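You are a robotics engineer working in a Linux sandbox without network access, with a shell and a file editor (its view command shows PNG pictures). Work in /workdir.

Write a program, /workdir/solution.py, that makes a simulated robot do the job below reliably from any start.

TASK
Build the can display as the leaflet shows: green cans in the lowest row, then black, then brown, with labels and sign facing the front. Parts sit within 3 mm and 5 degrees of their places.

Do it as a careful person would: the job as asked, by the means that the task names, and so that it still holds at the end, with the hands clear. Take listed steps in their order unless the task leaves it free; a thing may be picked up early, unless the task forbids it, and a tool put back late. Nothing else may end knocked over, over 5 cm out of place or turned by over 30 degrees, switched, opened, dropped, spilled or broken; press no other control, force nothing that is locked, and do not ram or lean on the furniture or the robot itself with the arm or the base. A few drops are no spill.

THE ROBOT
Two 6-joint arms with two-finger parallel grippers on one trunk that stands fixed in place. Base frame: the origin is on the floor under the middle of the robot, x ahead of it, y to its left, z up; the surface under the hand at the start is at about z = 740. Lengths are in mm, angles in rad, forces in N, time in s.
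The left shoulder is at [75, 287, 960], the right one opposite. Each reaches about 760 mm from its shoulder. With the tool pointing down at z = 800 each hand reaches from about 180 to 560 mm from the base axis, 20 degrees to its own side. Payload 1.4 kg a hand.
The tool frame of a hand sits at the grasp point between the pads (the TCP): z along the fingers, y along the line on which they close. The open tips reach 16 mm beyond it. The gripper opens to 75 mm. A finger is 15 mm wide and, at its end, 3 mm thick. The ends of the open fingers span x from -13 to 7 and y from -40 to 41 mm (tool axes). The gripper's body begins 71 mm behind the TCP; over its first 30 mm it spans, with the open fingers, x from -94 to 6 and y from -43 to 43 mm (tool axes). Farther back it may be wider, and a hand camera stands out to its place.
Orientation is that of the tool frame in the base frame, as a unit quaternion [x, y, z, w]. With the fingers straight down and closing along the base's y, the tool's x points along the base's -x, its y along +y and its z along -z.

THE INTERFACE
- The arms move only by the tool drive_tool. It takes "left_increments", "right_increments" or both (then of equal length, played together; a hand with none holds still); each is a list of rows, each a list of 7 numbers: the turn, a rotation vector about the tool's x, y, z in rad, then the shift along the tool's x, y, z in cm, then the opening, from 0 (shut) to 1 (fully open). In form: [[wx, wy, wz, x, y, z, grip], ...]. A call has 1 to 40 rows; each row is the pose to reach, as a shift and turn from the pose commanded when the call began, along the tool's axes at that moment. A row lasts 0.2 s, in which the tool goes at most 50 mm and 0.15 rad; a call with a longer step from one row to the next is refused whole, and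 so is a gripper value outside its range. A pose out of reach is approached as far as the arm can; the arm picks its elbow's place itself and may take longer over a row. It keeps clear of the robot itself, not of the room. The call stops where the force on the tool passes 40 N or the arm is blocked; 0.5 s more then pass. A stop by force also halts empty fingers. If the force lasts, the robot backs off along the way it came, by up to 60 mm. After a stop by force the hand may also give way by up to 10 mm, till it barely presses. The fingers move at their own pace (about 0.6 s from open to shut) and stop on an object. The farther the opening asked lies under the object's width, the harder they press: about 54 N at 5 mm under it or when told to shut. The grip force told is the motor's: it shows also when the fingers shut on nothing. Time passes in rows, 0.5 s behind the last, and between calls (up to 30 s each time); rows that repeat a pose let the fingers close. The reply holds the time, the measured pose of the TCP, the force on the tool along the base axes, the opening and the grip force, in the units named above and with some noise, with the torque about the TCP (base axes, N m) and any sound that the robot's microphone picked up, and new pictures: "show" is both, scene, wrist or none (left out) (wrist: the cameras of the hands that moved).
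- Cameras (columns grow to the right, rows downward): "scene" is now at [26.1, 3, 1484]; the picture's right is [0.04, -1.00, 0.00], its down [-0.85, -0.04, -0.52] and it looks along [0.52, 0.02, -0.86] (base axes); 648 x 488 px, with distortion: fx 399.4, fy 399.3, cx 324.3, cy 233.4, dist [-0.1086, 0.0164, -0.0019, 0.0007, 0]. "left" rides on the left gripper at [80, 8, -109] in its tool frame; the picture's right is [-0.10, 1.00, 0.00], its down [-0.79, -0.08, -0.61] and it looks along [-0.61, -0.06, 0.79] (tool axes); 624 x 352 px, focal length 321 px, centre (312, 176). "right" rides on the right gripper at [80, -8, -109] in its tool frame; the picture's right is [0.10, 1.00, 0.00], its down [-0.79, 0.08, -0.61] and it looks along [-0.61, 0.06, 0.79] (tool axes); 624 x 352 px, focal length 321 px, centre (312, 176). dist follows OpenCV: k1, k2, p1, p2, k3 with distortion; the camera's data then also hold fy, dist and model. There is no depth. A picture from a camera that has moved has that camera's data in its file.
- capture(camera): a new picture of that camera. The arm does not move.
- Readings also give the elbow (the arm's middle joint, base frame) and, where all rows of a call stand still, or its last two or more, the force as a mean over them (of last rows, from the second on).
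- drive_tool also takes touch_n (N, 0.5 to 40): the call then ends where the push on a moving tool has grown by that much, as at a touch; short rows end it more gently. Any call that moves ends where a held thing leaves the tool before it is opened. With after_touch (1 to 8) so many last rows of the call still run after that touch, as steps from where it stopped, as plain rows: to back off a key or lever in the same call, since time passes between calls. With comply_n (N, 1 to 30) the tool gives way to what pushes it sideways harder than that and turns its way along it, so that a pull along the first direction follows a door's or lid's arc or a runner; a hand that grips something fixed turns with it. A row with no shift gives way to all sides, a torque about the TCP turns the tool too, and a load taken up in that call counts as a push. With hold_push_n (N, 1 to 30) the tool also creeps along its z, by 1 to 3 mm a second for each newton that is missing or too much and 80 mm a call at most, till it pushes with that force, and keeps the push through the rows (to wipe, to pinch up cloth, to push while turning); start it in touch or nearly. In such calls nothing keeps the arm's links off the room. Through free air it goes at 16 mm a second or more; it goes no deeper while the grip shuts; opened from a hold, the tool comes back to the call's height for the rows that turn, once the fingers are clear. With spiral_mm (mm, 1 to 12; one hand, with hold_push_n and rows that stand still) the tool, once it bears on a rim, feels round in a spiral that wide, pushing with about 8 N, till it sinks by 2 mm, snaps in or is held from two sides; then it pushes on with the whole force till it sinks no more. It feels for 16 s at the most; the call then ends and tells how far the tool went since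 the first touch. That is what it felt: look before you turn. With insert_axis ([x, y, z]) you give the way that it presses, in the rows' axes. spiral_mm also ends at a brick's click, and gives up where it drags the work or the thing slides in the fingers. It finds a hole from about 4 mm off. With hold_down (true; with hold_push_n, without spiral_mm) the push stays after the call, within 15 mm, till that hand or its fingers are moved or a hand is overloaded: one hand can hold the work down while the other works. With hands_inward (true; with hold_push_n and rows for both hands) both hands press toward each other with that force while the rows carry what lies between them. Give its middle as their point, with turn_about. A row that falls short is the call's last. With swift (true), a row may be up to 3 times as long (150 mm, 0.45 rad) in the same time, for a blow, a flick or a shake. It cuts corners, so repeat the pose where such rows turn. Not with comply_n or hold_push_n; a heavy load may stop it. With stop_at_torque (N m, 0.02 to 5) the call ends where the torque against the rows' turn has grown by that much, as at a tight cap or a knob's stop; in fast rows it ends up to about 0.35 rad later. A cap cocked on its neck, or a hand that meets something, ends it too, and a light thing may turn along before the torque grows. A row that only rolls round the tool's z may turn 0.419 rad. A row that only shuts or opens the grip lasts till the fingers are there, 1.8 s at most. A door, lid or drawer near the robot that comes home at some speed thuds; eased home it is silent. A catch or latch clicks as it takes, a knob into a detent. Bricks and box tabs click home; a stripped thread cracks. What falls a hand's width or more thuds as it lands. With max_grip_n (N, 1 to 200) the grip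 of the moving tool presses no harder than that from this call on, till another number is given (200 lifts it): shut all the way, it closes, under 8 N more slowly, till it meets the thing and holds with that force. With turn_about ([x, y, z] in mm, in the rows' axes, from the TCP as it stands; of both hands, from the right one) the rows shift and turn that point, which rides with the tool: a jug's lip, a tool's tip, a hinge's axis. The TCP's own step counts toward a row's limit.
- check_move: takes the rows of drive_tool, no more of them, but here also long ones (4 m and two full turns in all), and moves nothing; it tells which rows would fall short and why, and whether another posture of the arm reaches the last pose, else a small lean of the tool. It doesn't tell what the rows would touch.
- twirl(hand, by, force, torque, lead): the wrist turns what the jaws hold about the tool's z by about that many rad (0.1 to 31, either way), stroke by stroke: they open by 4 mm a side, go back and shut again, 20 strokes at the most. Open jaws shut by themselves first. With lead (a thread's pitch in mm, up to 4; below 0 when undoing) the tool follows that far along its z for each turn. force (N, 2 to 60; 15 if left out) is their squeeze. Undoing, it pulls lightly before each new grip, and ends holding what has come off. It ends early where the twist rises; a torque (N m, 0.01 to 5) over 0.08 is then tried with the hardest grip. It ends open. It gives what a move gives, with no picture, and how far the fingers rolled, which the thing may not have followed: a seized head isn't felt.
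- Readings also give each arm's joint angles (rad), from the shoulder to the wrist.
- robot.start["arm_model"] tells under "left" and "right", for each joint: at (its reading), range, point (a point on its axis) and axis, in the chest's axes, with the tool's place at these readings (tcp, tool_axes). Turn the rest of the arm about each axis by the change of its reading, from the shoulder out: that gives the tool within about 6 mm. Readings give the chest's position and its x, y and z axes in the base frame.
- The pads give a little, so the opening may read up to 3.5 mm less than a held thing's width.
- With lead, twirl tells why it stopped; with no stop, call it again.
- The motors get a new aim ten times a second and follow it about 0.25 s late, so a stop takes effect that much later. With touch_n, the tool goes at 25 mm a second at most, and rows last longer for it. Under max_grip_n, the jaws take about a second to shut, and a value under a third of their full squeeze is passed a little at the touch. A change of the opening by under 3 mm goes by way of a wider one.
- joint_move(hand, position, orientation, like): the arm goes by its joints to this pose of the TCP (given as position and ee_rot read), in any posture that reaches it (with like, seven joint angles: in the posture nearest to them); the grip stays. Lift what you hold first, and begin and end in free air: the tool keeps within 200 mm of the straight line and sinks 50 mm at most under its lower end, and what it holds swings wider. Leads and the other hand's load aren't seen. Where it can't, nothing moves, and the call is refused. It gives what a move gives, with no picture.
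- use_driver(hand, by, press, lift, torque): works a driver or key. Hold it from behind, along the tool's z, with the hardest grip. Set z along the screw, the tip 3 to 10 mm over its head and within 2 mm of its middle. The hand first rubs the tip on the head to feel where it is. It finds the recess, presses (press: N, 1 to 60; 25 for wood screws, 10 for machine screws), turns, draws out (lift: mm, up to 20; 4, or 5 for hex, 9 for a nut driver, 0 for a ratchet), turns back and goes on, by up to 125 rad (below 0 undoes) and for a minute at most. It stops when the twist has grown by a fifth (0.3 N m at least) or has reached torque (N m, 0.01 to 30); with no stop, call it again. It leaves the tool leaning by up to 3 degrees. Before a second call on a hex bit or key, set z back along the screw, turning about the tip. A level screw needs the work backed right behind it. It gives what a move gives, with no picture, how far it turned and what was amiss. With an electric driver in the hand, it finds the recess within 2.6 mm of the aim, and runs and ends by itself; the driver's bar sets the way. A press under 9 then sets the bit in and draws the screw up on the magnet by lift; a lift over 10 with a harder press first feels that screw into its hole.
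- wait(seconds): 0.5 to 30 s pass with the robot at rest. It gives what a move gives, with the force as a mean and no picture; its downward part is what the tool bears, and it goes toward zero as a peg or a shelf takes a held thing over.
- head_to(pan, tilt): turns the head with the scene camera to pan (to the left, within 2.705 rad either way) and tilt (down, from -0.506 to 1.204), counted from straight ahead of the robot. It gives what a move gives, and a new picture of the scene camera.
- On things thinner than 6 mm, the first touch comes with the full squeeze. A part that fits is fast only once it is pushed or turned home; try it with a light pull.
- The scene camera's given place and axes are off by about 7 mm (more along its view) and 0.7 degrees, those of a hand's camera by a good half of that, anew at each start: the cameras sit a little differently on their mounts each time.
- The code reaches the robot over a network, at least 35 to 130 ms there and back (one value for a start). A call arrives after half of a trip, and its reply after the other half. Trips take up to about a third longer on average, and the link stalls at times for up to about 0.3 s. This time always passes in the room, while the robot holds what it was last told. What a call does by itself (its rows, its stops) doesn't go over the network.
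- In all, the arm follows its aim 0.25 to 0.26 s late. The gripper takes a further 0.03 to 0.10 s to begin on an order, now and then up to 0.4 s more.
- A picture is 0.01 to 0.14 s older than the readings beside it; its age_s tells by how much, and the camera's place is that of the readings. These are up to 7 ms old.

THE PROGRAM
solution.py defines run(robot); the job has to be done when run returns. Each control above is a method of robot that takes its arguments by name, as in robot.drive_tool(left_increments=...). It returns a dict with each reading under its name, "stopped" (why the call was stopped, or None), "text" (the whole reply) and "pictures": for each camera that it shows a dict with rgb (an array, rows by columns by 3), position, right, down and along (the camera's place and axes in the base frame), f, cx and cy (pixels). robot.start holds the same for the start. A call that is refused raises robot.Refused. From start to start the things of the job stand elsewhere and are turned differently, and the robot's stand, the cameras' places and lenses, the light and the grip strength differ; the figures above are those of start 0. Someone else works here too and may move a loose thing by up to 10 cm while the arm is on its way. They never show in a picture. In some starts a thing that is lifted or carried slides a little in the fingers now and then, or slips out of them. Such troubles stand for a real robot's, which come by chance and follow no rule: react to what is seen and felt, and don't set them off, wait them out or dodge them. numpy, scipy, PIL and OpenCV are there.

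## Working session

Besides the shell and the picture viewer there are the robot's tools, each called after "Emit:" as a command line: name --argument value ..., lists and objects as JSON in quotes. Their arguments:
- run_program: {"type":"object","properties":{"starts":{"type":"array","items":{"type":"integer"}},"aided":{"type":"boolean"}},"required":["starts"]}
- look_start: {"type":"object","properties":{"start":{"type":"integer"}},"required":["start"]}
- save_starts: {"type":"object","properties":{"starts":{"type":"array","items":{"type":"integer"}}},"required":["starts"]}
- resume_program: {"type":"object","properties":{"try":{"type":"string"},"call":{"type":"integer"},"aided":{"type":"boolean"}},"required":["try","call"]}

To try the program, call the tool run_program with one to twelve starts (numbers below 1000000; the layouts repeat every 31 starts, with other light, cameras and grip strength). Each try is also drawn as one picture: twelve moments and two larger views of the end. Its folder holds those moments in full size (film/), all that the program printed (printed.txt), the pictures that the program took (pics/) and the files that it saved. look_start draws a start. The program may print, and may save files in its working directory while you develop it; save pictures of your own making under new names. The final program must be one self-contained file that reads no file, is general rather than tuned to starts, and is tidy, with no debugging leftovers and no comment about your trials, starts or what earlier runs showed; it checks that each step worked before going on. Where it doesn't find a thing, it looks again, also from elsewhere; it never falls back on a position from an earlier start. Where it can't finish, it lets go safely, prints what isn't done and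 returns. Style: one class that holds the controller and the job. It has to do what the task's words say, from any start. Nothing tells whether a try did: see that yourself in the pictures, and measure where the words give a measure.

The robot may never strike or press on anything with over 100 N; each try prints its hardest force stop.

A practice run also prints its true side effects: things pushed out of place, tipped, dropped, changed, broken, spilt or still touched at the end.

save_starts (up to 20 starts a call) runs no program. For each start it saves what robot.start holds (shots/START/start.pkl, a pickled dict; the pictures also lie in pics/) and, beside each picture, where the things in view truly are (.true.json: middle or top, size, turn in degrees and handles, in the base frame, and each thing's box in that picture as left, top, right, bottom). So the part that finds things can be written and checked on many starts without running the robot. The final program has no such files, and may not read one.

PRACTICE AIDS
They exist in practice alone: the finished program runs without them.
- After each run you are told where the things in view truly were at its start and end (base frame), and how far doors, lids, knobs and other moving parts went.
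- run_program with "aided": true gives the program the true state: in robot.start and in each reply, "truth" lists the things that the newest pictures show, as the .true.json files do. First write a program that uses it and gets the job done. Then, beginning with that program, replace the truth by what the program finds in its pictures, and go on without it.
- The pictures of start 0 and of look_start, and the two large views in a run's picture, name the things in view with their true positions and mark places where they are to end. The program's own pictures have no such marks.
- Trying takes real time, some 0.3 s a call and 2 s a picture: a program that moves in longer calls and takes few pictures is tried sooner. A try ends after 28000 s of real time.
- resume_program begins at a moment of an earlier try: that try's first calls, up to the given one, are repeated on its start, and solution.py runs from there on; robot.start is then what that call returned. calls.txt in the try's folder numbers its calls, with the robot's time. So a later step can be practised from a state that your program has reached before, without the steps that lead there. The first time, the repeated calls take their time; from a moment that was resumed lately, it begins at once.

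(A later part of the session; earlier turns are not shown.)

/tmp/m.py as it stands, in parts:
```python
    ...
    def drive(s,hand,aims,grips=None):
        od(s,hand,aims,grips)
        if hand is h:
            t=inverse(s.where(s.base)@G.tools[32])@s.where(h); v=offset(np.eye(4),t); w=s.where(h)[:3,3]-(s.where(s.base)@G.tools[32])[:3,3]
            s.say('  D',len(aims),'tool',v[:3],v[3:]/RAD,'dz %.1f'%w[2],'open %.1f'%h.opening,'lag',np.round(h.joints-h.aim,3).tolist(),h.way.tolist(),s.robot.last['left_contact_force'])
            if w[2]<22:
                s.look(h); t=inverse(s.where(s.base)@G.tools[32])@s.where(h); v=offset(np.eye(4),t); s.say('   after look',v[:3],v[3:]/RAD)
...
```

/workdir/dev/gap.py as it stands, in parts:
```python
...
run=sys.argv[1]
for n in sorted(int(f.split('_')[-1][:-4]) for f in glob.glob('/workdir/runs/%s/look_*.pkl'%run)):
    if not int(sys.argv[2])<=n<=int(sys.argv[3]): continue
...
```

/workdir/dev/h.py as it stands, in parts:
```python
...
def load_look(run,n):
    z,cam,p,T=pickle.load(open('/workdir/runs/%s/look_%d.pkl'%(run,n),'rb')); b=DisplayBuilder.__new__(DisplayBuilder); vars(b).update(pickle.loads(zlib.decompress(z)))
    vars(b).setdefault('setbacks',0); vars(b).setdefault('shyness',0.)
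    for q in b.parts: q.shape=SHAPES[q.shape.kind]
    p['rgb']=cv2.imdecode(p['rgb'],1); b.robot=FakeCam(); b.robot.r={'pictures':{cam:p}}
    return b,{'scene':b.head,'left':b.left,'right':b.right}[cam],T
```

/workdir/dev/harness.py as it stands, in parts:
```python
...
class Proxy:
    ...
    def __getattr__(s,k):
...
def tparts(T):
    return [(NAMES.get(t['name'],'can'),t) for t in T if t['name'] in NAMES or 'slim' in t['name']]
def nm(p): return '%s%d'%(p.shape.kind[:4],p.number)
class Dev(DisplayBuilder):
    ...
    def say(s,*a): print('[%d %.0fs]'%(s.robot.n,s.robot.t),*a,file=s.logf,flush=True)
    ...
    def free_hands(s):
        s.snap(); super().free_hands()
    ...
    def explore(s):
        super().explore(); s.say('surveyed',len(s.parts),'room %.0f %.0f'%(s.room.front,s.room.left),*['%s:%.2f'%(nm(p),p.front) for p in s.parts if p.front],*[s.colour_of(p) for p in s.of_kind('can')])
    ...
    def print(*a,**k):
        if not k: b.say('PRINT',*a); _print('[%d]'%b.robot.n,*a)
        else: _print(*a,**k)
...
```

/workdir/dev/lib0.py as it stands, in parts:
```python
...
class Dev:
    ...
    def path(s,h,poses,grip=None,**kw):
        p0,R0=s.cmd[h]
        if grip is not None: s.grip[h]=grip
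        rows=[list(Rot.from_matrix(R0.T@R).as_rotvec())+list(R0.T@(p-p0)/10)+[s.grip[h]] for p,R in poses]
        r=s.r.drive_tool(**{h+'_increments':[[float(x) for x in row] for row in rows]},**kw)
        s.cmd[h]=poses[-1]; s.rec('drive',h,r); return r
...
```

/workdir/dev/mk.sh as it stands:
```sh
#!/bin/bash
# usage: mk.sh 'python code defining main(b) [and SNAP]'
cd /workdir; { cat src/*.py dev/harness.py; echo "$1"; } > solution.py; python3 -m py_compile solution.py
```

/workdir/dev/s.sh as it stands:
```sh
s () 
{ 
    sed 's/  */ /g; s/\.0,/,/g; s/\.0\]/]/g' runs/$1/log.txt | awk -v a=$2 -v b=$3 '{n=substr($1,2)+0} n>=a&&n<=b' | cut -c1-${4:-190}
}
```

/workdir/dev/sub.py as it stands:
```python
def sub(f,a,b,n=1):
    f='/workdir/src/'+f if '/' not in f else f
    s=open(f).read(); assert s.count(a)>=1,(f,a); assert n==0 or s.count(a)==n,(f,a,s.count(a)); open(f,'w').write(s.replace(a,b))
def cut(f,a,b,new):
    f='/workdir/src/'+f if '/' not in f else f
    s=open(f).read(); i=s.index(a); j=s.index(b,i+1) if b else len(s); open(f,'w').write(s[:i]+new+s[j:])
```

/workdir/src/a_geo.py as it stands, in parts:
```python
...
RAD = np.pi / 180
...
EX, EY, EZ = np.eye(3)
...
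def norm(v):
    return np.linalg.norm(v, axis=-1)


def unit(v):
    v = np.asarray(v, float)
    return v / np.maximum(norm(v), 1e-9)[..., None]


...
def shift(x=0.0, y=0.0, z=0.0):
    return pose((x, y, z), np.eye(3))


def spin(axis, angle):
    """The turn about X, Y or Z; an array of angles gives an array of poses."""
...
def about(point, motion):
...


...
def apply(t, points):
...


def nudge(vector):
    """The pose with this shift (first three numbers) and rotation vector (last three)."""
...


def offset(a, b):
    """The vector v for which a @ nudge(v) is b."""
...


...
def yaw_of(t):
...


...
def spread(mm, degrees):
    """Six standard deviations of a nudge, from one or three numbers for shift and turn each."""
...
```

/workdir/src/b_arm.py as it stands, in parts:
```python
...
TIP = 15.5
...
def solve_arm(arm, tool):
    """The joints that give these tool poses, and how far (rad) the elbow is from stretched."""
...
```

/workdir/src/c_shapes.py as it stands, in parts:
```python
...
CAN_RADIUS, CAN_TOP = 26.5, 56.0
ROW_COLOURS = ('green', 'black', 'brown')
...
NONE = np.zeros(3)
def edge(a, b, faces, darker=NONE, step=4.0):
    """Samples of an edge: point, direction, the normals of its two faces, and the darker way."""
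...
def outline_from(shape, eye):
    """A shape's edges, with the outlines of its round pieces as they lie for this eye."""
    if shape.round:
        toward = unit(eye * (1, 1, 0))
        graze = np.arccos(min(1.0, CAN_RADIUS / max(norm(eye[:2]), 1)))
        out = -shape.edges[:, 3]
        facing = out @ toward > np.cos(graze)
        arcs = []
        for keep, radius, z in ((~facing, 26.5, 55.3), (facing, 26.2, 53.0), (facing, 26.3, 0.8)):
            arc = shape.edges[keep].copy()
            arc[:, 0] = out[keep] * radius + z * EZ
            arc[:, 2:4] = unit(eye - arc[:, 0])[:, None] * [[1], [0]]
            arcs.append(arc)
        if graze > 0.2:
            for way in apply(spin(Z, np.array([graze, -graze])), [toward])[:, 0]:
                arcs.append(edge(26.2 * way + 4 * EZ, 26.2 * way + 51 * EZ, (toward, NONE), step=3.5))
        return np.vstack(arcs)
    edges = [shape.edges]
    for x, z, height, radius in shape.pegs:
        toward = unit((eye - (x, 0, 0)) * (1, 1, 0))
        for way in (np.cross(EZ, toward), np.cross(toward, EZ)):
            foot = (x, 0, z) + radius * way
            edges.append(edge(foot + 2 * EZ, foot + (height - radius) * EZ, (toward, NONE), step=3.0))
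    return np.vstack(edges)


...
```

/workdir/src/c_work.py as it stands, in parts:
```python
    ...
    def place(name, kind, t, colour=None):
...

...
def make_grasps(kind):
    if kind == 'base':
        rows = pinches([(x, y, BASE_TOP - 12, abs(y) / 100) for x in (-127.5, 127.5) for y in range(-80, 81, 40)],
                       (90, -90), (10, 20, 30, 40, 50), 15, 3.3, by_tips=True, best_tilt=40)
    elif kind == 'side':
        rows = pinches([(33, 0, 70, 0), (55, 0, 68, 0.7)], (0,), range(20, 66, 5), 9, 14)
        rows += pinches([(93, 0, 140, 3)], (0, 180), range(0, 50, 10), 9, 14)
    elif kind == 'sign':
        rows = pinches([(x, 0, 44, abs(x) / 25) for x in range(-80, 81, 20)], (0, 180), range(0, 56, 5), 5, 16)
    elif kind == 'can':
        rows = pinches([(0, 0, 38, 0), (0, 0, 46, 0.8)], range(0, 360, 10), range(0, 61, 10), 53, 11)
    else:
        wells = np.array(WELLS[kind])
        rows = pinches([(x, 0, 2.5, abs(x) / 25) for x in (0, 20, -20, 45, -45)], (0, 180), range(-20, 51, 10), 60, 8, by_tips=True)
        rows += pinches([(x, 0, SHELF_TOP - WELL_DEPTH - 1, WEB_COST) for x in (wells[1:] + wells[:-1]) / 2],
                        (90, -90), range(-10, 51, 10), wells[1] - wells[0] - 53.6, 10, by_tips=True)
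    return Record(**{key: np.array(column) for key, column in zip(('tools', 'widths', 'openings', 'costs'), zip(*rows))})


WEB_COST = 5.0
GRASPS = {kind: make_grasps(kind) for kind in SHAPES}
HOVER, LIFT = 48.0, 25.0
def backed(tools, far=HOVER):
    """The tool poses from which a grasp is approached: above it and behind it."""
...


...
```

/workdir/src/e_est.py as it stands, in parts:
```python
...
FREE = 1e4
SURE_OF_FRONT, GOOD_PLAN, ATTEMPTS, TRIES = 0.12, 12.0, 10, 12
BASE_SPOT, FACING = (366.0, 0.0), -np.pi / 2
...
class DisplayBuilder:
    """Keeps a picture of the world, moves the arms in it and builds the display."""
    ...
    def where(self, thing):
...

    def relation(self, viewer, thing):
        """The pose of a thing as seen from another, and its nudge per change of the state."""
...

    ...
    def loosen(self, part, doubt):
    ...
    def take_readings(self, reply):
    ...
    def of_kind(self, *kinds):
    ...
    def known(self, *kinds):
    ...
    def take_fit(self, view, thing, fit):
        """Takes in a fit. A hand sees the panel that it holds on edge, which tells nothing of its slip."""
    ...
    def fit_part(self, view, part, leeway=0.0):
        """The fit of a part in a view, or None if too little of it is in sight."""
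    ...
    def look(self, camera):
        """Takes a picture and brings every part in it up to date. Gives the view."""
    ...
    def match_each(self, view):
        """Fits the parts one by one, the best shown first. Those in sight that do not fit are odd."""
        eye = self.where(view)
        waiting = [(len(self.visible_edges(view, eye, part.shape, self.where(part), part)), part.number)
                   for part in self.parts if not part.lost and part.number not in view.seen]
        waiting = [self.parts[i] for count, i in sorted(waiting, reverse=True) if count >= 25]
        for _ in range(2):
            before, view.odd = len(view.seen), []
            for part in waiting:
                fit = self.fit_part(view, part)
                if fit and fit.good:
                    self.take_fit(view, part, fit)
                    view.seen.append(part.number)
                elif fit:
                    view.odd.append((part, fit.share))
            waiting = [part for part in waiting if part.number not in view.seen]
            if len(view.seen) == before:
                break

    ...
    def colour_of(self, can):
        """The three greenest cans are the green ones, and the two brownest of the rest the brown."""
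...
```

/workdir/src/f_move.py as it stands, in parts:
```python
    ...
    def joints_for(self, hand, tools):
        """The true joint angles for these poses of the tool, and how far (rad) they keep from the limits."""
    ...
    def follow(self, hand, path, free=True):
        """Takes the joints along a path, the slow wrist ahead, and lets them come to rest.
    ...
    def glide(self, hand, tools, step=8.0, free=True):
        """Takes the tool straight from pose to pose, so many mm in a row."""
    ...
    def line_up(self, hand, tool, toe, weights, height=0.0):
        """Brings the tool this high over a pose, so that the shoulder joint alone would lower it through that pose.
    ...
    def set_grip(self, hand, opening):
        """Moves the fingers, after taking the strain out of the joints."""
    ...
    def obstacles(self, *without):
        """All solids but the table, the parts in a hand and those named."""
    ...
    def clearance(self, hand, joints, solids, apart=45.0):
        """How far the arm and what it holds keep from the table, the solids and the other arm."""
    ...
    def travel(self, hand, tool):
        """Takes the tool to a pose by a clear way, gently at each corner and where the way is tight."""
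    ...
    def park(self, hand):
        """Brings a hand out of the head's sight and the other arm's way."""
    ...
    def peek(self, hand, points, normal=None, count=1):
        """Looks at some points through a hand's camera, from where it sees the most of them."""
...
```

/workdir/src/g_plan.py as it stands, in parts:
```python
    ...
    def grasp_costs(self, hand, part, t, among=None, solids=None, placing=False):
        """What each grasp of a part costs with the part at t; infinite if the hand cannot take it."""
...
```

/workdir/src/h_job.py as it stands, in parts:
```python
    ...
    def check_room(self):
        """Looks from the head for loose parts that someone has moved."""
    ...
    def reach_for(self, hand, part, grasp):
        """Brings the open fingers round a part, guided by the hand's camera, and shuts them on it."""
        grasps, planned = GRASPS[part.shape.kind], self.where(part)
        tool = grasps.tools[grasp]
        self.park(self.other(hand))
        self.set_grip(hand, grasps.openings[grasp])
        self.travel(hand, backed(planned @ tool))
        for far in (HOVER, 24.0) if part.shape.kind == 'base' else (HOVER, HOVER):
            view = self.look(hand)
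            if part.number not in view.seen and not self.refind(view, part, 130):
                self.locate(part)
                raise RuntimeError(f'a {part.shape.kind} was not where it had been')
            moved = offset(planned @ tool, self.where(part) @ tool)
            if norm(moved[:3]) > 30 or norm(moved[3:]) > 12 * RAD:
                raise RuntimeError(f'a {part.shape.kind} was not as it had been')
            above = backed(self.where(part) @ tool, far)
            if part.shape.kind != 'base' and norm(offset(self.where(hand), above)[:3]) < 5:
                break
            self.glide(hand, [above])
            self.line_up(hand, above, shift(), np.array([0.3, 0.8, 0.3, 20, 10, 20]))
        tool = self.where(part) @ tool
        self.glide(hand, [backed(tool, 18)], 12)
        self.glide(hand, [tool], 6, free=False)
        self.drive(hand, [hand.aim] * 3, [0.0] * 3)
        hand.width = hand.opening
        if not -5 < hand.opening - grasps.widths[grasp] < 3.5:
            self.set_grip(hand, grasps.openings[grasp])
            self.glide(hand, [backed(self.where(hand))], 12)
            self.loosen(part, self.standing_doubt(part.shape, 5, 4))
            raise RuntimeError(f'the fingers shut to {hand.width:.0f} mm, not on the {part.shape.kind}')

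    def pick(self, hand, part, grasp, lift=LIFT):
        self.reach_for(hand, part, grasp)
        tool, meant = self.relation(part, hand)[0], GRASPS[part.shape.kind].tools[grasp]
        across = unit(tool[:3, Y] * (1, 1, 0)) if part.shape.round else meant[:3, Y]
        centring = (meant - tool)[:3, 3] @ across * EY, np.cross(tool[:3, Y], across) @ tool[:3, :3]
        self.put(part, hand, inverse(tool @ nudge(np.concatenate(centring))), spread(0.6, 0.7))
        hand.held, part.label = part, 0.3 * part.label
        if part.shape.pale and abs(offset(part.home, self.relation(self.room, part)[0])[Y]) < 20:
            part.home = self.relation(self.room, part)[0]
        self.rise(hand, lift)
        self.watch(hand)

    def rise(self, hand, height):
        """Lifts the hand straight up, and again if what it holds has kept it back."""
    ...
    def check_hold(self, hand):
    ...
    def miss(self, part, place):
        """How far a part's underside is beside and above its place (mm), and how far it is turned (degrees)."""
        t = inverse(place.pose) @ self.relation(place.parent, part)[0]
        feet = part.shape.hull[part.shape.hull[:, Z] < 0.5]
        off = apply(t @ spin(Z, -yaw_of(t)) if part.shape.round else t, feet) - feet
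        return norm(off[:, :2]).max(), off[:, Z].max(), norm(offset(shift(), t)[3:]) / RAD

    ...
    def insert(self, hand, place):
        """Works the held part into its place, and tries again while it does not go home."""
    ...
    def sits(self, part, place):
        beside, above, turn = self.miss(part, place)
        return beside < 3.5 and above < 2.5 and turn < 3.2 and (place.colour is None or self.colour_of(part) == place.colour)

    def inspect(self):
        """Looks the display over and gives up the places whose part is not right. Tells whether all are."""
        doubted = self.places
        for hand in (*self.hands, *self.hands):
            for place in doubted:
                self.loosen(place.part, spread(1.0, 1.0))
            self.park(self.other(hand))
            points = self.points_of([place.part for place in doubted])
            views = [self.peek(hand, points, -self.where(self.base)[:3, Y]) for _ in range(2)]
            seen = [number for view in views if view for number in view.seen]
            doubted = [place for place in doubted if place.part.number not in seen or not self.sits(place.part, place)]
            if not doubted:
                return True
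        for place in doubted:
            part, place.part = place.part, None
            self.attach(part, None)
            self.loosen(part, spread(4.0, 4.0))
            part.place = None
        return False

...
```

View /workdir/dev/a.png

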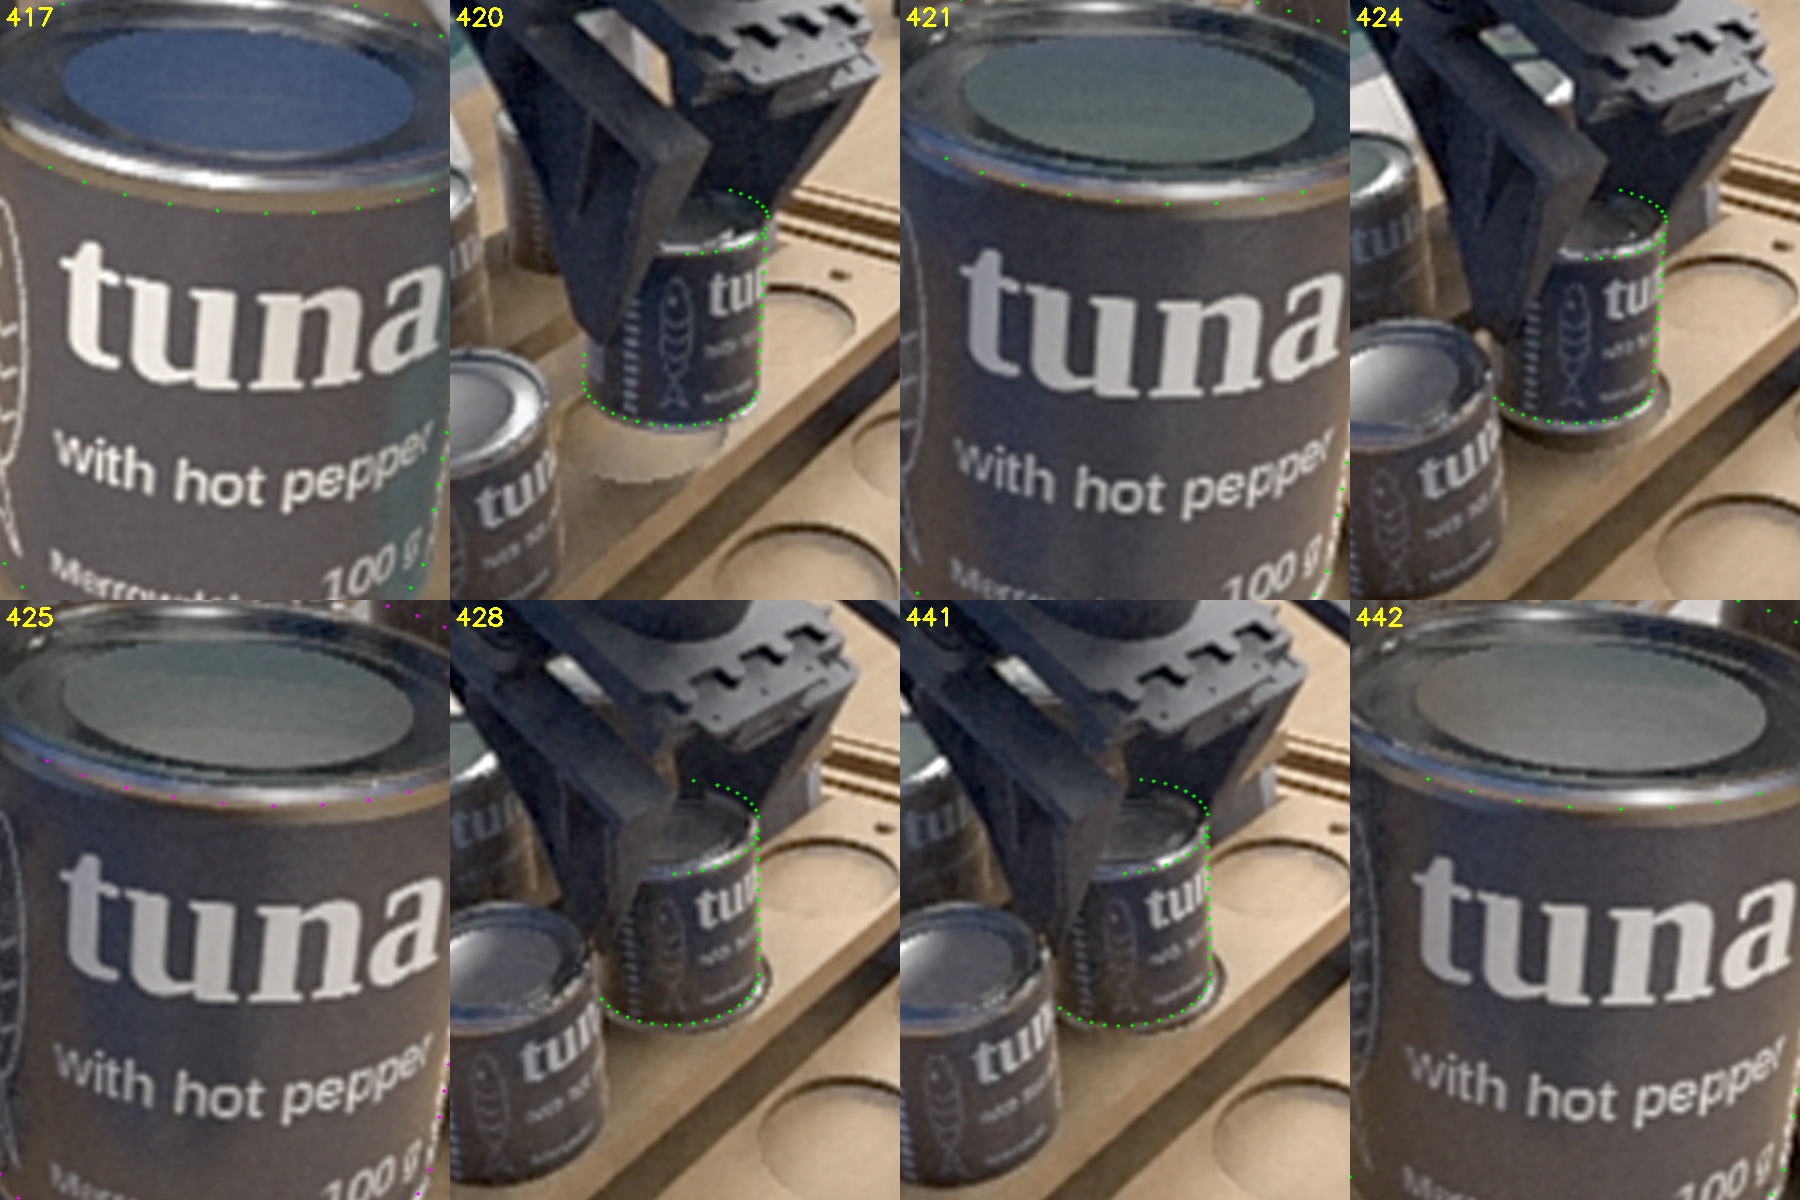

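```bash
cd /workdir; cat > dev/cv.py <<'EOF'
import sys; sys.path.insert(0,'/workdir/dev')
import h; from h import *
def variant(rings):
    old=h.__dict__.setdefault('_of',h.outline_from)
    def of(shape,eye):
        if not shape.round: return old(shape,eye)
        toward = unit(eye * (1, 1, 0)); graze = np.arccos(min(1.0, CAN_RADIUS / max(norm(eye[:2]), 1))); out = -shape.edges[:, 3]; facing = out @ toward > np.cos(graze); arcs = []
        for f, radius, z, dk in rings:
            keep=facing if f else ~facing
            arc = shape.edges[keep].copy(); arc[:, 0] = out[keep] * radius + z * EZ
            arc[:, 2:4] = unit(eye - arc[:, 0])[:, None] * [[1], [0]]; arc[:,4]=dk*EZ; arcs.append(arc)
        if graze > 0.2:
            for way in apply(spin(Z, np.array([graze, -graze])), [toward])[:, 0]: arcs.append(edge(26.2 * way + 4 * EZ, 26.2 * way + 51 * EZ, (toward, NONE), step=3.5))
        return np.vstack(arcs)
    return of
B=(0,26.5,55.3,0); T=(1,26.2,53,0)
V={'A':[B,T,(1,26.3,.8,0)],'B':[B,T,(1,26.3,.5,0),(1,26.2,3,0)],'C':[B,T,(1,26.3,.5,-1),(1,26.2,3,1)],'D':[B,T,(1,26.3,1.9,0)],'E':[B,T,(1,26.2,3,1)],'F':[B,(1,26.2,53,-1),(1,26.3,.5,-1),(1,26.2,3,1)]}
V={k:variant(v) for k,v in V.items()}
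res=[]
for run in sys.argv[1:]:
    ns=sorted(int(f.split('_')[-1][:-4]) for f in glob.glob('runs/%s/look_*.pkl'%run)); last=None; cnt=0
    for n in ns:
        if n<200: continue
        b,c,T_=load_look(run,n); held=[x for x in b.hands if x.held is not None and x.held.shape.round]
        if not held or c is held[0] or c is b.head: continue
        p=held[0].held
        cnt=cnt+1 if last==p.number else 0; last=p.number
        if cnt>1: continue
        tt=[t for t in T_ if 'slim' in t['name']]; w=apply(b.where(p),(0,0,28)); t=min(tt,key=lambda t:norm(w-t['centre']))
        if norm(w-t['centre'])>25: continue
        v=b.look(c); row=[]
        for k,of in V.items():
            h.outline_from=of
            b2=pickle.loads(pickle.dumps({k:x for k,x in vars(b).items() if k!='robot'})); bb=DisplayBuilder.__new__(DisplayBuilder); vars(bb).update(b2); bb.robot=b.robot
            q=bb.parts[p.number]; cc=bb.left if c is b.left else bb.right; v.parent=cc; vars(v).pop('solids',None)
            bb.loosen(q,spread((.5,.5,3),1)); f=bb.fit_part(v,q)
            if f: bb.take_fit(v,q,f)
            row.append(apply(bb.relation(bb.base,q)[0],(0,0,28))[Z]-(t['centre'][2]-740))
        h.outline_from=h._of
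        res.append((b.colour_of(p),row))
for col in ROW_COLOURS:
    r=np.array([x for c,x in res if c==col]); print(col,len(r),'mean',r.mean(0),'sd',r.std(0),'max',np.abs(r).max(0))
r=np.array([x for c,x in res]); print('rms',np.sqrt((r**2).mean(0)))
EOF
ls -d runs/028* runs/03*; time OMP_NUM_THREADS=1 python3 dev/cv.py 031_start2 031_start6 031_start24 028_start14 028_start5
```

```text
runs/028_start12
runs/028_start14
runs/028_start2
runs/028_start5
runs/030_start6
runs/031_start18
runs/031_start2
runs/031_start24
runs/031_start6
runs/032_start18
runs/033_start18
green 30 mean [ 0.56  0.36  0.12  0.42 -0.02  0.29] sd [0.87 0.96 1.02 1.07 0.97 1.15] max [3.08 3.2  3.19 3.11 2.36 3.19]
black 30 mean [ 0.9   0.03 -0.05  0.47 -0.16 -0.1 ] sd [1.64 1.37 1.41 1.57 1.35 1.41] max [5.88 6.   6.34 5.57 5.6  6.34]
brown 23 mean [0.65 0.34 0.38 0.57 0.23 0.36] sd [1.25 0.97 1.04 1.12 1.1  1.03] max [2.88 2.27 2.94 2.3  2.5  2.94]
rms [1.48 1.16 1.2  1.38 1.16 1.25]
real	1m9.405s
user	1m7.924s
sys	0m0.885s
```

```bash
cd /workdir; . dev/s.sh; s 031_start6 432 470 220; grep -h -B3 -A1 "slipped\|left the\|TEXT" runs/02[0-9]*/log.txt | grep -h "TEXT" | sed 's/  */ /g' | cut -c1-220 | head -30; grep -h TEXT runs/031*/log.txt | cut -c1-260
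```

```text
[433 813s] lined 2 [-0.2 -0.5 0.1] [-0.6 0.1 0.2] [351, -60, 859] -91.0 9 z[827, 891]
[435 813s] look right 7 seen; can7*0.76/0.02/5
[435 813s] lined 0 [-0.1 -0.2 0.1] [-1.7 0.1 0.2] [351, -60, 859] -91.0 9 z[827, 891]
[438 819s] miss can7 1.0 0.9 1.2 [-0.1 1. 0.4] [ 1.2 0.1 -0. ] [349, -62, 844] -92.0 0 z[816, 872]
[438 819s] work True (-0.1 1.0 0.3|1 0 -0) [349, -62, 844] -92.0 0 z[816, 872]
[440 824s] let go can7 est [360.5 -67.7 816.3] yaw -91.3 tilt 1.2 TRUE [349, -62, 844] -92.0 0 z[816, 872]
[442 824s] miss can7 1.1 1.2 1.3 [-0.8 0.8 0.6] [ 0.4 1.3 -0.1] [349, -62, 844] -92.0 0 z[816, 872]
[442 824s] STEP green can 1 of the lowest row
[443 824s] reach right can9 est [ 314.8 -312.5 740.5] yaw -125.8 tilt 0.0 TRUE [305, -305, 768] -125.0 0 z[740, 796] grasp 168 [ 0. 0. 38.] tilt 0
[450 844s] shut 51.7 off [-1.2 0.3 0.6] [ 0.1 -0.1 -0.4]
[452 846s] insert green can 1 of the lowest row
[453 850s] TEXT stopped in row 10 (right hand): the held thing left the tool; the commanded pose is now the measured one
[453 850s] PRINT Setback: the right arm stopped: stopped in row 10 (right hand): the held thing left the tool; the commanded pose is now the measured one
[453 850s] PRINT Setback: a part slipped out of the right hand
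[454 850s] look scene 12 seen; side4*0.12/1.00/0
[458 862s] reach right can9 est [ 326.1 -198.3 740. ] yaw -107.6 tilt 0.0 TRUE [317, -191, 768] -108.0 0 z[740, 796] grasp 65 [ 0. 0. 38.] tilt 20
[468 880s] shut 52.0 off [-1.2 -1.5 0.7] [ 0.3 -0.2 -0.2]
[470 882s] insert green can 1 of the lowest row
[43 0s] TEXT every row is in reach
[44 0s] TEXT every row is in reach
[45 0s] TEXT every row is in reach
[46 0s] TEXT every row is in reach
[43 81s] TEXT right hand out of reach, approached as far as the arm can: row 5 (row 5: the arm would meet the robot's body; short by 13.0 mm and 0.0 rad)
[45 82s] TEXT right hand out of reach, approached as far as the arm can: row 1 (row 1: the arm would meet the robot's body; short by 8.0 mm and 0.07 rad)
[51 109s] TEXT right hand out of reach, approached as far as the arm can: row 3 (row 3: the arm would meet the other arm; short by 5.0 mm and 0.0 rad)
[94 178s] TEXT right hand out of reach, approached as far as the arm can: row 3 (row 3: the arm would meet the other arm; short by 6.0 mm and 0.017 rad)
[136 246s] TEXT right hand out of reach, approached as far as the arm can: row 2 (row 2: the arm would meet the other arm; short by 4.0 mm and 0.017 rad)
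[52 116s] TEXT right hand out of reach, approached as far as the arm can: row 7 (row 7: the arm would meet the other arm; short by 3.0 mm and 0.052 rad)
[106 203s] TEXT right hand out of reach, approached as far as the arm can: row 1 (row 1: the arm would meet the other arm; short by 11.0 mm and 0.052 rad)
[183 338s] TEXT right hand out of reach, approached as far as the arm can: row 1 (row 1: the arm would meet the other arm; short by 10.0 mm and 0.035 rad)
[81 146s] TEXT right hand out of reach, approached as far as the arm can: row 3 (row 3: the arm would meet the other arm; short by 6.0 mm and 0.017 rad)
[129 224s] TEXT right hand out of reach, approached as far as the arm can: row 1 (row 1: the arm would meet the other arm; short by 10.0 mm and 0.035 rad)
[173 294s] TEXT right hand out of reach, approached as far as the arm can: row 1 (row 1: the arm would meet the other arm; short by 11.0 mm and 0.052 rad)
[12 31s] TEXT right hand out of reach, approached as far as the arm can: row 7 (row 7: the arm would meet the robot's body; short by 13.0 mm and 0.052 rad)
[237 435s] TEXT stopped in row 9 (left hand): the held thing left the tool; the commanded pose is now the measured one
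[561 1016s] TEXT right hand out of reach, approached as far as the arm can: row 2 (row 2: the arm would meet the robot's body; short by 9.0 mm and 0.0 rad)
[566 1021s] TEXT right hand out of reach, approached as far as the arm can: row 2 (row 2: the arm would meet the robot's body; short by 5.0 mm and 0.0 rad)
[571 1027s] TEXT right hand out of reach, approached as far as the arm can: row 3 (row 3: the arm would meet the robot's body; short by 14.0 mm and 0.017 rad)
[576 1032s] TEXT right hand out of reach, approached as far as the arm can: row 2 (row 2: the arm would meet the robot's body; short by 6.0 mm and 0.017 rad)
[581 1037s] TEXT right hand out of reach, approached as far as the arm can: row 3 (row 3: the arm would meet the robot's body; short by 9.0 mm and 0.0 rad)
[586 1042s] TEXT right hand out of reach, approached as far as the arm can: row 2 (row 2: the arm would meet the robot's body; short by 8.0 mm and 0.0 rad)
[49 113s] TEXT stopped in row 9 (left hand): the held thing left the tool; the commanded pose is now the measured one
[131 243s] TEXT left hand out of reach, approached as far as the arm can: row 1 (row 1: the arm would meet the robot's body; short by 15.0 mm and 0.052 rad)
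[467 929s] TEXT right hand out of reach, approached as far as the arm can: row 38 (row 38: the arm would meet the robot's body; short by 7.0 mm and 0.017 rad)
[453 850s] TEXT stopped in row 10 (right hand): the held thing left the tool; the commanded pose is now the measured one
```

```bash
cd /workdir; cp -r src src_bak3; cat dev/sub.py; cat src/d_words.py | sed -n 1,50p | cut -c1-160; cat src/a_geo.py | grep -n "^def \|^[A-Z]" 
```

```text
def sub(f,a,b,n=1):
    f='/workdir/src/'+f if '/' not in f else f
    s=open(f).read(); assert s.count(a)>=1,(f,a); assert n==0 or s.count(a)==n,(f,a,s.count(a)); open(f,'w').write(s.replace(a,b))
def cut(f,a,b,new):
    f='/workdir/src/'+f if '/' not in f else f
    s=open(f).read(); i=s.index(a); j=s.index(b,i+1) if b else len(s); open(f,'w').write(s[:i]+new+s[j:])


# ------------------------------------------------------------------ print: labels, strip and sign

LABEL_HEIGHTS = np.arange(8.0, 49.0, 2.0)
LABEL_NORMALS = -spin(Z, np.arange(360) * RAD)[:, :3, Y]
# Patches of the label: from and to degrees right of its front, from and to height, how fully covered.
LABEL_INK = ((-82, -73, 3, 52, 0.5), (70, 79, 3, 52, 0.5), (-29, 52, 34, 45, 0.3), (-28, -23, 34, 47, 0.9),
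             (-13, -8, 34, 45, 0.9), (-1, 4, 34, 45, 0.9), (11, 16, 34, 45, 0.9), (24, 29, 34, 45, 0.9),
             (35, 39, 34, 39, 0.8), (46, 51, 34, 45, 0.9), (-31, 57, 22, 26, 0.35), (-31, 10, 9, 12, 0.25),
             (29, 60, 9, 12, 0.25), (-59, -57, 22, 42, 0.25), (-43, -41, 22, 42, 0.25), (-54, -46, 9, 20, 0.15))
LABEL_WHITE = ((-152, -101, 10, 46, 0.8), (92, 137, 12, 43, 1.0), (99, 130, 21, 38, 0.3))
# The channel that shows the print best, and how bright paper and ink are in it.
LABEL_TONES = {'green': (0, 0.55, 0.15), 'black': (2, 0.25, 0.9), 'brown': (2, 0.35, 0.8)}


def label_picture(colour):
    _, paper, ink = LABEL_TONES[colour]
    picture = np.full((len(LABEL_HEIGHTS), 360), paper)
    for patches, tone in ((LABEL_INK, ink), (LABEL_WHITE, 1.0)):
        for left, right, low, high, cover in patches:
            rows = (LABEL_HEIGHTS >= low) & (LABEL_HEIGHTS <= high)
            picture[np.ix_(rows, np.arange(left, right + 1))] = paper + cover * (tone - paper)
    return gaussian_filter(picture, (0.5, 1.5), mode=('nearest', 'wrap'))


def detail_of(picture, weights):
    """An unrolled can without its shading."""
    picture = np.log(picture)
    mean, total = (gaussian_filter(a, (3, 14), mode=('nearest', 'wrap')) for a in (picture * weights, weights))
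    return picture - mean / (total + 1e-6)


def label_match(colours, weights, colour):
    """How well an unrolled can fits the label, for each degree that the can may be turned by."""
    def correlate(a, b):
        return np.fft.irfft((np.fft.rfft(a) * np.conj(np.fft.rfft(b))).sum(axis=0))

    seen = detail_of(colours[..., LABEL_TONES[colour][0]], weights)
    model = detail_of(label_picture(colour), np.ones_like(weights))
    return correlate(seen * weights, model) / np.sqrt(
        ((seen ** 2 * weights).sum() + 1) * (correlate(weights, model ** 2) + 0.01 * weights.sum()))


def label_tones(colours, weights, turn):
    """How green and how brown a can is: by its paper, and by the print's contrast in red and blue."""
    picture = np.roll(label_picture('black'), turn, axis=1)
    paper = (gaussian_filter(picture, (0.7, 3), mode=('nearest', 'wrap')) < 0.3) & (weights > 0)
    red, green, blue = np.log(np.median(colours[paper if paper.any() else weights > 0], axis=0))
    model = detail_of(picture, weights) * weights
3:Every picture is matched against edge models of the parts. One Kalman filter holds the
16:RAD = np.pi / 180
17:X, Y, Z = range(3)
18:EX, EY, EZ = np.eye(3)
19:TABLE = 740.0
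24:def norm(v):
28:def unit(v):
33:def wrap(angle, period=2 * np.pi):
37:def pose(position, rotation):
43:def shift(x=0.0, y=0.0, z=0.0):
47:def spin(axis, angle):
56:def flat(x, y, yaw, z=TABLE):
60:def about(point, motion):
64:def inverse(t):
68:def apply(t, points):
73:def nudge(vector):
78:def offset(a, b):
84:def adjoint(t):
92:def between(a, b, step, turn):
99:def yaw_of(t):
103:def tilt_of(t):
107:def spread(mm, degrees):
```

```bash
cd /workdir; cat > /tmp/e.py <<'EOF'
import sys; sys.path.insert(0,'/workdir/dev')
from sub import *
sub('h_job.py',"""        for far in (HOVER, 24.0) if part.shape.kind == 'base' else (HOVER, HOVER):
            view""","""        for _ in range(2):
            view""")
cut('h_job.py',"            above = backed(self.where(part) @ tool, far)","        self.drive(hand, [hand.aim] * 3, [0.0] * 3)","""            above = backed(self.where(part) @ tool)
            if norm(offset(self.where(hand), above)[:3]) < 5:
                break
            self.glide(hand, [above])
            self.line_up(hand, above, shift(), PINCH_WEIGHTS)
        self.glide(hand, [backed(self.where(part) @ tool, 19)], 12)
        if part is self.base:
            self.enter_slot(hand, tool)
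        self.glide(hand, [self.where(part) @ tool], 6, free=False)
""")
sub('h_job.py',"    def pick(self, hand, part, grasp, lift=LIFT):",'''    def enter_slot(self, hand, pinch):
        """Lowers the tip of one finger into a slot of the base."""
        rim = shift(z=PINCH_DEPTH) @ pinch @ shift(y=self.random.normal(0, min(0.5 * self.setbacks, 1.5)))
        for _ in range(2):
            self.look(hand)
            touch, sink = self.line_up(hand, self.where(self.base) @ rim, shift(z=TIP), PINCH_WEIGHTS, 6)
        self.follow(hand, [touch, touch + 5 * sink], free=False)

    def pick(self, hand, part, grasp, lift=LIFT):''')
sub('c_work.py',"BASE_TOP - 12, abs(y)","BASE_TOP - PINCH_DEPTH, abs(y)")
sub('c_work.py',"WEB_COST = 5.0\n","WEB_COST, PINCH_DEPTH = 5.0, 12.0\nPINCH_WEIGHTS = np.array([0.3, 0.9, 0.3, 20, 10, 20])\n")
sub('c_shapes.py',"(facing, 26.3, 0.8))","(facing, 26.2, 3.0), (facing, 26.3, 0.5))")
sub('h_job.py',"and how far it is turned (degrees).","and how far it faces aside (degrees).")
sub('h_job.py',"off[:, Z].max(), norm(offset(shift(), t)[3:]) / RAD","off[:, Z].max(), abs(yaw_of(t)) / RAD")
sub('h_job.py',"beside < 3.5 and above < 2.5 and turn < 3.2","beside < 3.5 and above < 3.0 and turn < 3.2")
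sub('h_job.py','''        """Looks the display over and gives up the places whose part is not right. Tells whether all are."""
        doubted = self.places
''','''        """Looks over the sign and the cans, which the rest carries, and gives up those that are not right."""
        doubted = [place for place in self.places if place.kind in ('sign', 'can')]
''')
sub('e_est.py',"0.12, 12.0, 10, 12","0.12, 12.0, 14, 12")
EOF
python3 /tmp/e.py; sed -n 50,89p src/d_words.py; sed -n 1,15p src/a_geo.py; sed -n 95,109p src/a_geo.py; ls runs/031_start6/snap* runs/031_start24/snap* | sed 's/.*start//; s/.pkl//; s/\/snap//' | sort -t_ -k1,1n -k2,2n | tr '\n' ' '; grep -h "insert" runs/031_start6/log.txt runs/031_start24/log.txt | cut -c1-50 | tr '\n' ' '
```

```text
    model = detail_of(picture, weights) * weights
    in_red, in_blue = (abs((detail_of(colours[..., channel], weights) * model).sum()) for channel in (0, 2))
    return np.array([green - red, 1.5 * red - blue - 1.5 * min(in_red / (in_blue + 1e-6), 1.0)])


def lead_of(scores):
    """The best of 360 scores, in degrees, and by how much it beats those of other turns."""
    best = int(scores.argmax())
    return best, scores[best] - np.roll(scores, -best)[14:-14].max()


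# ------------------------------------------------------------------ the room

LEAFLET_HALF, LEAFLET_HEIGHT = 216.0, 380.0
TRUNK = [((-300, -425, 0), (172, 425, 853)), ((-300, -90, 0), (90, 90, 1600)),
         ((30, 242, 850), (120, 332, 1005)), ((30, -332, 850), (120, -242, 1005))]


def find_room(view, camera):
    """The x of the table's front edge, the y of its left edge and the leaflet's foot, if it shows."""
    step, low = 2.5, np.array([100.0, -400.0])
    image, mask = from_above(view, camera, TABLE, low, (1000, 750), step)
    xs, ys = (low[i] + step * np.arange(size) for i, size in enumerate(image.shape[1::-1]))
    warmth = np.log(image[..., 0] + 10) - np.log(image[..., 2] + 10)
    middle_x, middle_y = (xs > 320) & (xs < 620), (ys > 0) & (ys < 400)
    wood = (warmth > 0.6 * np.median(warmth[middle_y][:, middle_x])) & (mask > 0)
    front = xs[(xs < 400) & (wood[middle_y].mean(axis=0) < 0.45)].max(initial=150.0) + 8
    left = ys[(ys > 300) & (wood[:, (xs > 280) & (xs < 820)].mean(axis=1) < 0.2)].min(initial=750.0)
    grid = np.stack([*np.meshgrid(*[step * np.arange(-104, 105)] * 2), np.zeros((209, 209))], axis=-1)
    best, leaflet = 0.55, None
    for yaw in np.arange(-24, 25, 2) * RAD:
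        behind, beside = np.moveaxis(apply(spin(Z, -yaw), grid)[..., :2], -1, 0)
        sheet = (behind > 0) & (behind < 25) & (np.abs(beside) < LEAFLET_HALF)
        round_it = (behind > -15) & (behind < 25) & (np.abs(beside) < LEAFLET_HALF + 20) & ~sheet
        merit = cv2.filter2D(wood.astype(np.float32), -1, round_it / round_it.sum() - sheet / sheet.sum())
        merit *= (xs > 500) & (xs < 830)
        row, column = np.unravel_index(merit.argmax(), merit.shape)
        if merit[row, column] > best:
            best, leaflet = merit[row, column], flat(xs[column], ys[row], yaw)
    return front, left, leaflet
"""Builds the can display: base turned to the front, sides, shelves, sign, then the cans.

Every picture is matched against edge models of the parts. One Kalman filter holds the
parts' poses together with the errors of the arms and cameras. Units are mm, rad and N.
"""
from contextlib import suppress
from itertools import product
from types import SimpleNamespace as Record

import cv2
import numpy as np
from scipy.ndimage import gaussian_filter
from scipy.sparse.csgraph import dijkstra
from scipy.spatial.transform import Rotation

    count = int(max(norm(v[:3]) / step, norm(v[3:]) / turn)) + 1
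    return [a @ nudge(v * (i + 1) / count) for i in range(count)]


def yaw_of(t):
    return np.arctan2(t[1, 0] - t[0, 1], t[0, 0] + t[1, 1])


def tilt_of(t):
    return np.arccos(np.clip(t[2, 2], -1, 1))


def spread(mm, degrees):
    """Six standard deviations of a nudge, from one or three numbers for shift and turn each."""
    return np.concatenate([np.ones(3) * mm, np.ones(3) * degrees * RAD])
6_0 6_5 6_9 6_15 6_19 6_24 6_30 6_43 6_55 6_67 6_76 6_77 6_88 6_107 6_122 6_141 6_151 6_169 6_179 6_202 6_219 6_228 6_249 6_260 6_282 6_295 6_311 6_325 6_348 6_358 6_375 6_394 6_413 6_427 6_442 6_452 6_453 6_470 6_492 6_501 6_517 6_532 6_552 6_571 6_583 6_614 6_624 6_625 24_0 24_5 24_9 24_15 24_19 24_24 24_38 24_39 24_50 24_69 24_79 24_99 24_108 24_126 24_135 24_155 24_164 24_189 24_200 24_222 24_235 24_254 24_266 24_286 24_300 24_318 24_328 24_347 24_357 24_378 24_388 24_408 24_426 24_435 24_456 24_468 24_486 24_504 24_524 24_535 24_551 24_571 24_572 24_573 24_574 24_575 24_576 24_577 24_578 [88 160s]  insert left side [122 218s]  insert right side [151 270s]  insert lowest shelf [179 327s]  insert middle shelf [228 424s]  insert top shelf [260 480s]  insert sign [295 544s]  insert brown can 1 of the top row [325 601s]  insert brown can 2 of the top row [358 662s]  insert black can 1 of the middle row [394 729s]  insert black can 2 of the middle row [427 797s]  insert black can 3 of the middle row [452 846s]  insert green can 1 of the lowest row [470 882s]  insert green can 1 of the lowest row [501 944s]  insert green can 1 of the lowest row [532 996s]  insert green can 2 of the lowest row [583 1092s]  insert green can 3 of the lowest row [50 118s]  insert left side [79 170s]  insert right side [108 225s]  insert lowest shelf [135 271s]  insert middle shelf [164 326s]  insert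 top shelf [200 395s]  insert sign [235 458s]  insert brown can 1 of the top row [266 516s]  insert brown can 2 of the top row [300 578s]  insert black can 1 of the middle row [328 634s]  insert black can 2 of the middle row [357 691s]  insert black can 3 of the middle row [388 753s]  insert green can 1 of the lowest row [435 851s]  insert green can 2 of the lowest row [486 964s]  insert green can 3 of the lowest row [535 1062s]  insert brown can 2 of the top row 
```

```bash
cd /workdir; . dev/s.sh; s 031_start6 470 502 170; s 031_start24 455 487 170
```

```text
[470 882s] insert green can 1 of the lowest row
[472 894s] post [-11.3 310.8 121.2] cpu 0.1
[479 904s] lined 5 [-0.2 -0. -0. ] [ 1.1 0.1 -0.3] [291, 91, 825] -92.0 9 z[793, 857]
[481 904s] lined 0 [-0.1 0.5 -0.1] [ 0.9 0.1 -0.3] [291, 91, 825] -92.0 9 z[793, 857]
[484 910s] look right 2 seen; can10*0.46/1.00/2 can9*0.81/0.02/5
[484 910s] miss can9 0.4 1.7 0.4 [-0.4 -0.1 1.5] [ 0.3 0.2 -0.1] [290, 90, 814] -92.0 0 z[786, 842]
[484 910s] work True (-0.4 -0.1 1.4|0 0 -0) [290, 90, 814] -92.0 0 z[786, 842]
[486 914s] let go can9 est [300.1 83.2 787.3] yaw -91.3 tilt 0.4 TRUE [288, 88, 814] -81.0 0 z[786, 842]
[488 914s] miss can9 2.5 1.3 10.4 [ 1.4 -2.1 1. ] [ 0.5 0.4 10.3] [288, 88, 814] -81.0 0 z[786, 842]
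[490 920s] miss can9 3.0 1.0 10.2 [ 2.8 -0.9 0.5] [-1. -0.6 10.2] [290, 88, 814] -82.0 0 z[786, 842]
[492 922s] miss can9 3.4 0.6 9.2 [ 3.4 -0.6 0. ] [-1. -0.8 9.2] [290, 88, 814] -82.0 0 z[786, 842]
[493 922s] look scene 3 seen; sign6*0.40/1.00/0 side5*0.20/1.00/0
[493 922s] reach left can9 est [299.6 79.6 785.8] yaw -82.1 tilt 1.3 TRUE [290, 88, 814] -82.0 0 z[786, 842] grasp 65 [ 0. 0. 38.] tilt 20
[499 942s] shut 52.0 off [-1.6 -0.7 -0.8] [-0. -0.2 0. ]
[501 944s] insert green can 1 of the lowest row
[456 894s] miss can14 1.6 2.5 3.0 [-1.6 0. 1.3] [-0.4 2.5 -1.6] [292, 9, 814] -93.0 0 z[786, 842]
[456 894s] STEP green can 3 of the lowest row
[457 894s] look scene 6 seen; side4*0.32/1.00/0 shor3*0.33/1.00/0 side5*0.47/1.00/0
[457 894s] shunt can9 [ 225.9 -361. ] -87
[457 894s] reach right can9 est [ 211.6 -364.3 740.1] yaw -117.9 tilt 0.0 TRUE [216, -353, 768] -119.0 0 z[740, 796] grasp 84 [ 0. 0. 38.] tilt 0
[464 918s] shut 51.8 off [1.6 0.9 0.5] [-0.3 0.2 0. ]
[467 929s] TEXT right hand out of reach, approached as far as the arm can: row 38 (row 38: the arm would meet the robot's body; short by 7.0 mm and 0.017 rad)
[468 930s] PRINT Setback: the right arm fell short
[476 950s] let go can9 est [ 256. -395.4 740.2] yaw -74.5 tilt 0.4 TRUE [260, -385, 768] -75.0 0 z[740, 796]
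[478 950s] reach right can9 est [ 255.9 -395.4 740. ] yaw -74.5 tilt 0.2 TRUE [260, -385, 768] -75.0 0 z[740, 796] grasp 79 [ 0. 0. 38.] tilt 20
[484 961s] shut 52.0 off [0.1 1.6 1.1] [-0.1 -0. -0.4]
[486 964s] insert green can 3 of the lowest row
```

```bash
cd /workdir; cat >> dev/harness.py <<'EOF'
def arm_drop(b,row):
    """the next long move with a held part lets go at this row"""
    r=b.robot; f=Proxy.__getattr__(r,'drive_tool')
    def g(**a):
        (k,rows),=a.items(); h=b.left if k[0]=='l' else b.right
        if h.held is None or len(rows)<12: return f(**a)
        del r.drive_tool; n=min(row,len(rows)-1); rows=[x[:6]+[min(1,(h.width+9)/75) if i>=n-2 else x[6]] for i,x in enumerate(rows[:n+1])]
        t=h.command@nudge(np.r_[np.array(rows[-1][3:6])*10,rows[-1][:3]])
        b.take_readings(f(**{k:rows+[rows[-1]]*3+[rows[-1][:6]+[0]]*2})); h.command=t; h.aim=solve_arm(h.arm,shift(*-h.arm.root)@t)[0]; h.opening=0
        b.say('DROPPED',nm(h.held),b.where(h.held)[:3,3]); raise RuntimeError('dropped')
    r.drive_tool=g
EOF
cat > /tmp/m.py <<'EOF'
LIMIT=20
def main(b):
    b.explore(); rng=np.random.default_rng(int(b.left.joints[0]*1e4)%1000)
    b.base_ways
    cans=b.of_kind('can'); sides=sorted(b.of_kind('side'),key=lambda p:-b.where(p)[Y,3])
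    order=[sides[0],cans[0],cans[3],b.of_kind('long row')[0],cans[5]]
    order.insert(1 if rng.random()<.5 else 4,b.of_kind('sign')[0])
    for p in order:
        try:
            b.check_room(); w=b.where(p)
            costs=[(np.where(GRASPS[p.shape.kind].costs<(3 if p.shape.pale else 5),b.grasp_costs(h,p,w),np.inf),h) for h in b.hands]; c,h=min(costs,key=lambda e:e[0].min())
            if np.isinf(c.min()): continue
            b.pick(h,p,c.argmin()); d=(b.where(b.base)-w)[:3,3]*(1,1,0); d=unit(d)*200
            for k in range(30):
                goal=shift(*d+rng.normal(0,25,3)*(1,1,0))@shift(z=rng.uniform(50,110))@about(b.where(p)[:3,3],spin(Z,rng.normal(0,.4)))@b.where(h)
                j,lw=b.joints_for(h,goal[None])
                if lw[0]>.05 and b.clearance(h,j,b.obstacles())[0]>12: break
            arm_drop(b,int(rng.integers(8,12)))
            try: b.travel(h,goal)
            except RuntimeError as e: b.say(e)
            vars(b.robot).pop('drive_tool',None)
            if h.opening>1: b.free_hands(); continue
            try: b.check_hold(h)
            except RuntimeError: pass
            b.set_grip(h,75); b.rise(h,40); b.park(h); b.look(b.head); b.say('HEAD',nm(p),b.robot.n)
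            name=[t for k,t in tparts(b.robot.truth) if k==p.shape.kind and all(norm(apply(b.where(q),q.shape.middle)[:2]-t['centre'][:2])>35 for q in b.known(p.shape.kind))]
            t=min(name,key=lambda t:norm(b.where(p)[:3,3]-t['centre'])); b.say('TRUTH',t)
            b.peek(h,np.array(t['centre'])+rng.normal(0,30,(20,3))); b.say('WRIST',nm(p),b.robot.n)
        except (RuntimeError,ValueError) as e: b.say('ERR',e); b.free_hands()
EOF
dev/mk.sh "$(cat /tmp/m.py)"
```

```text
(no output)
```

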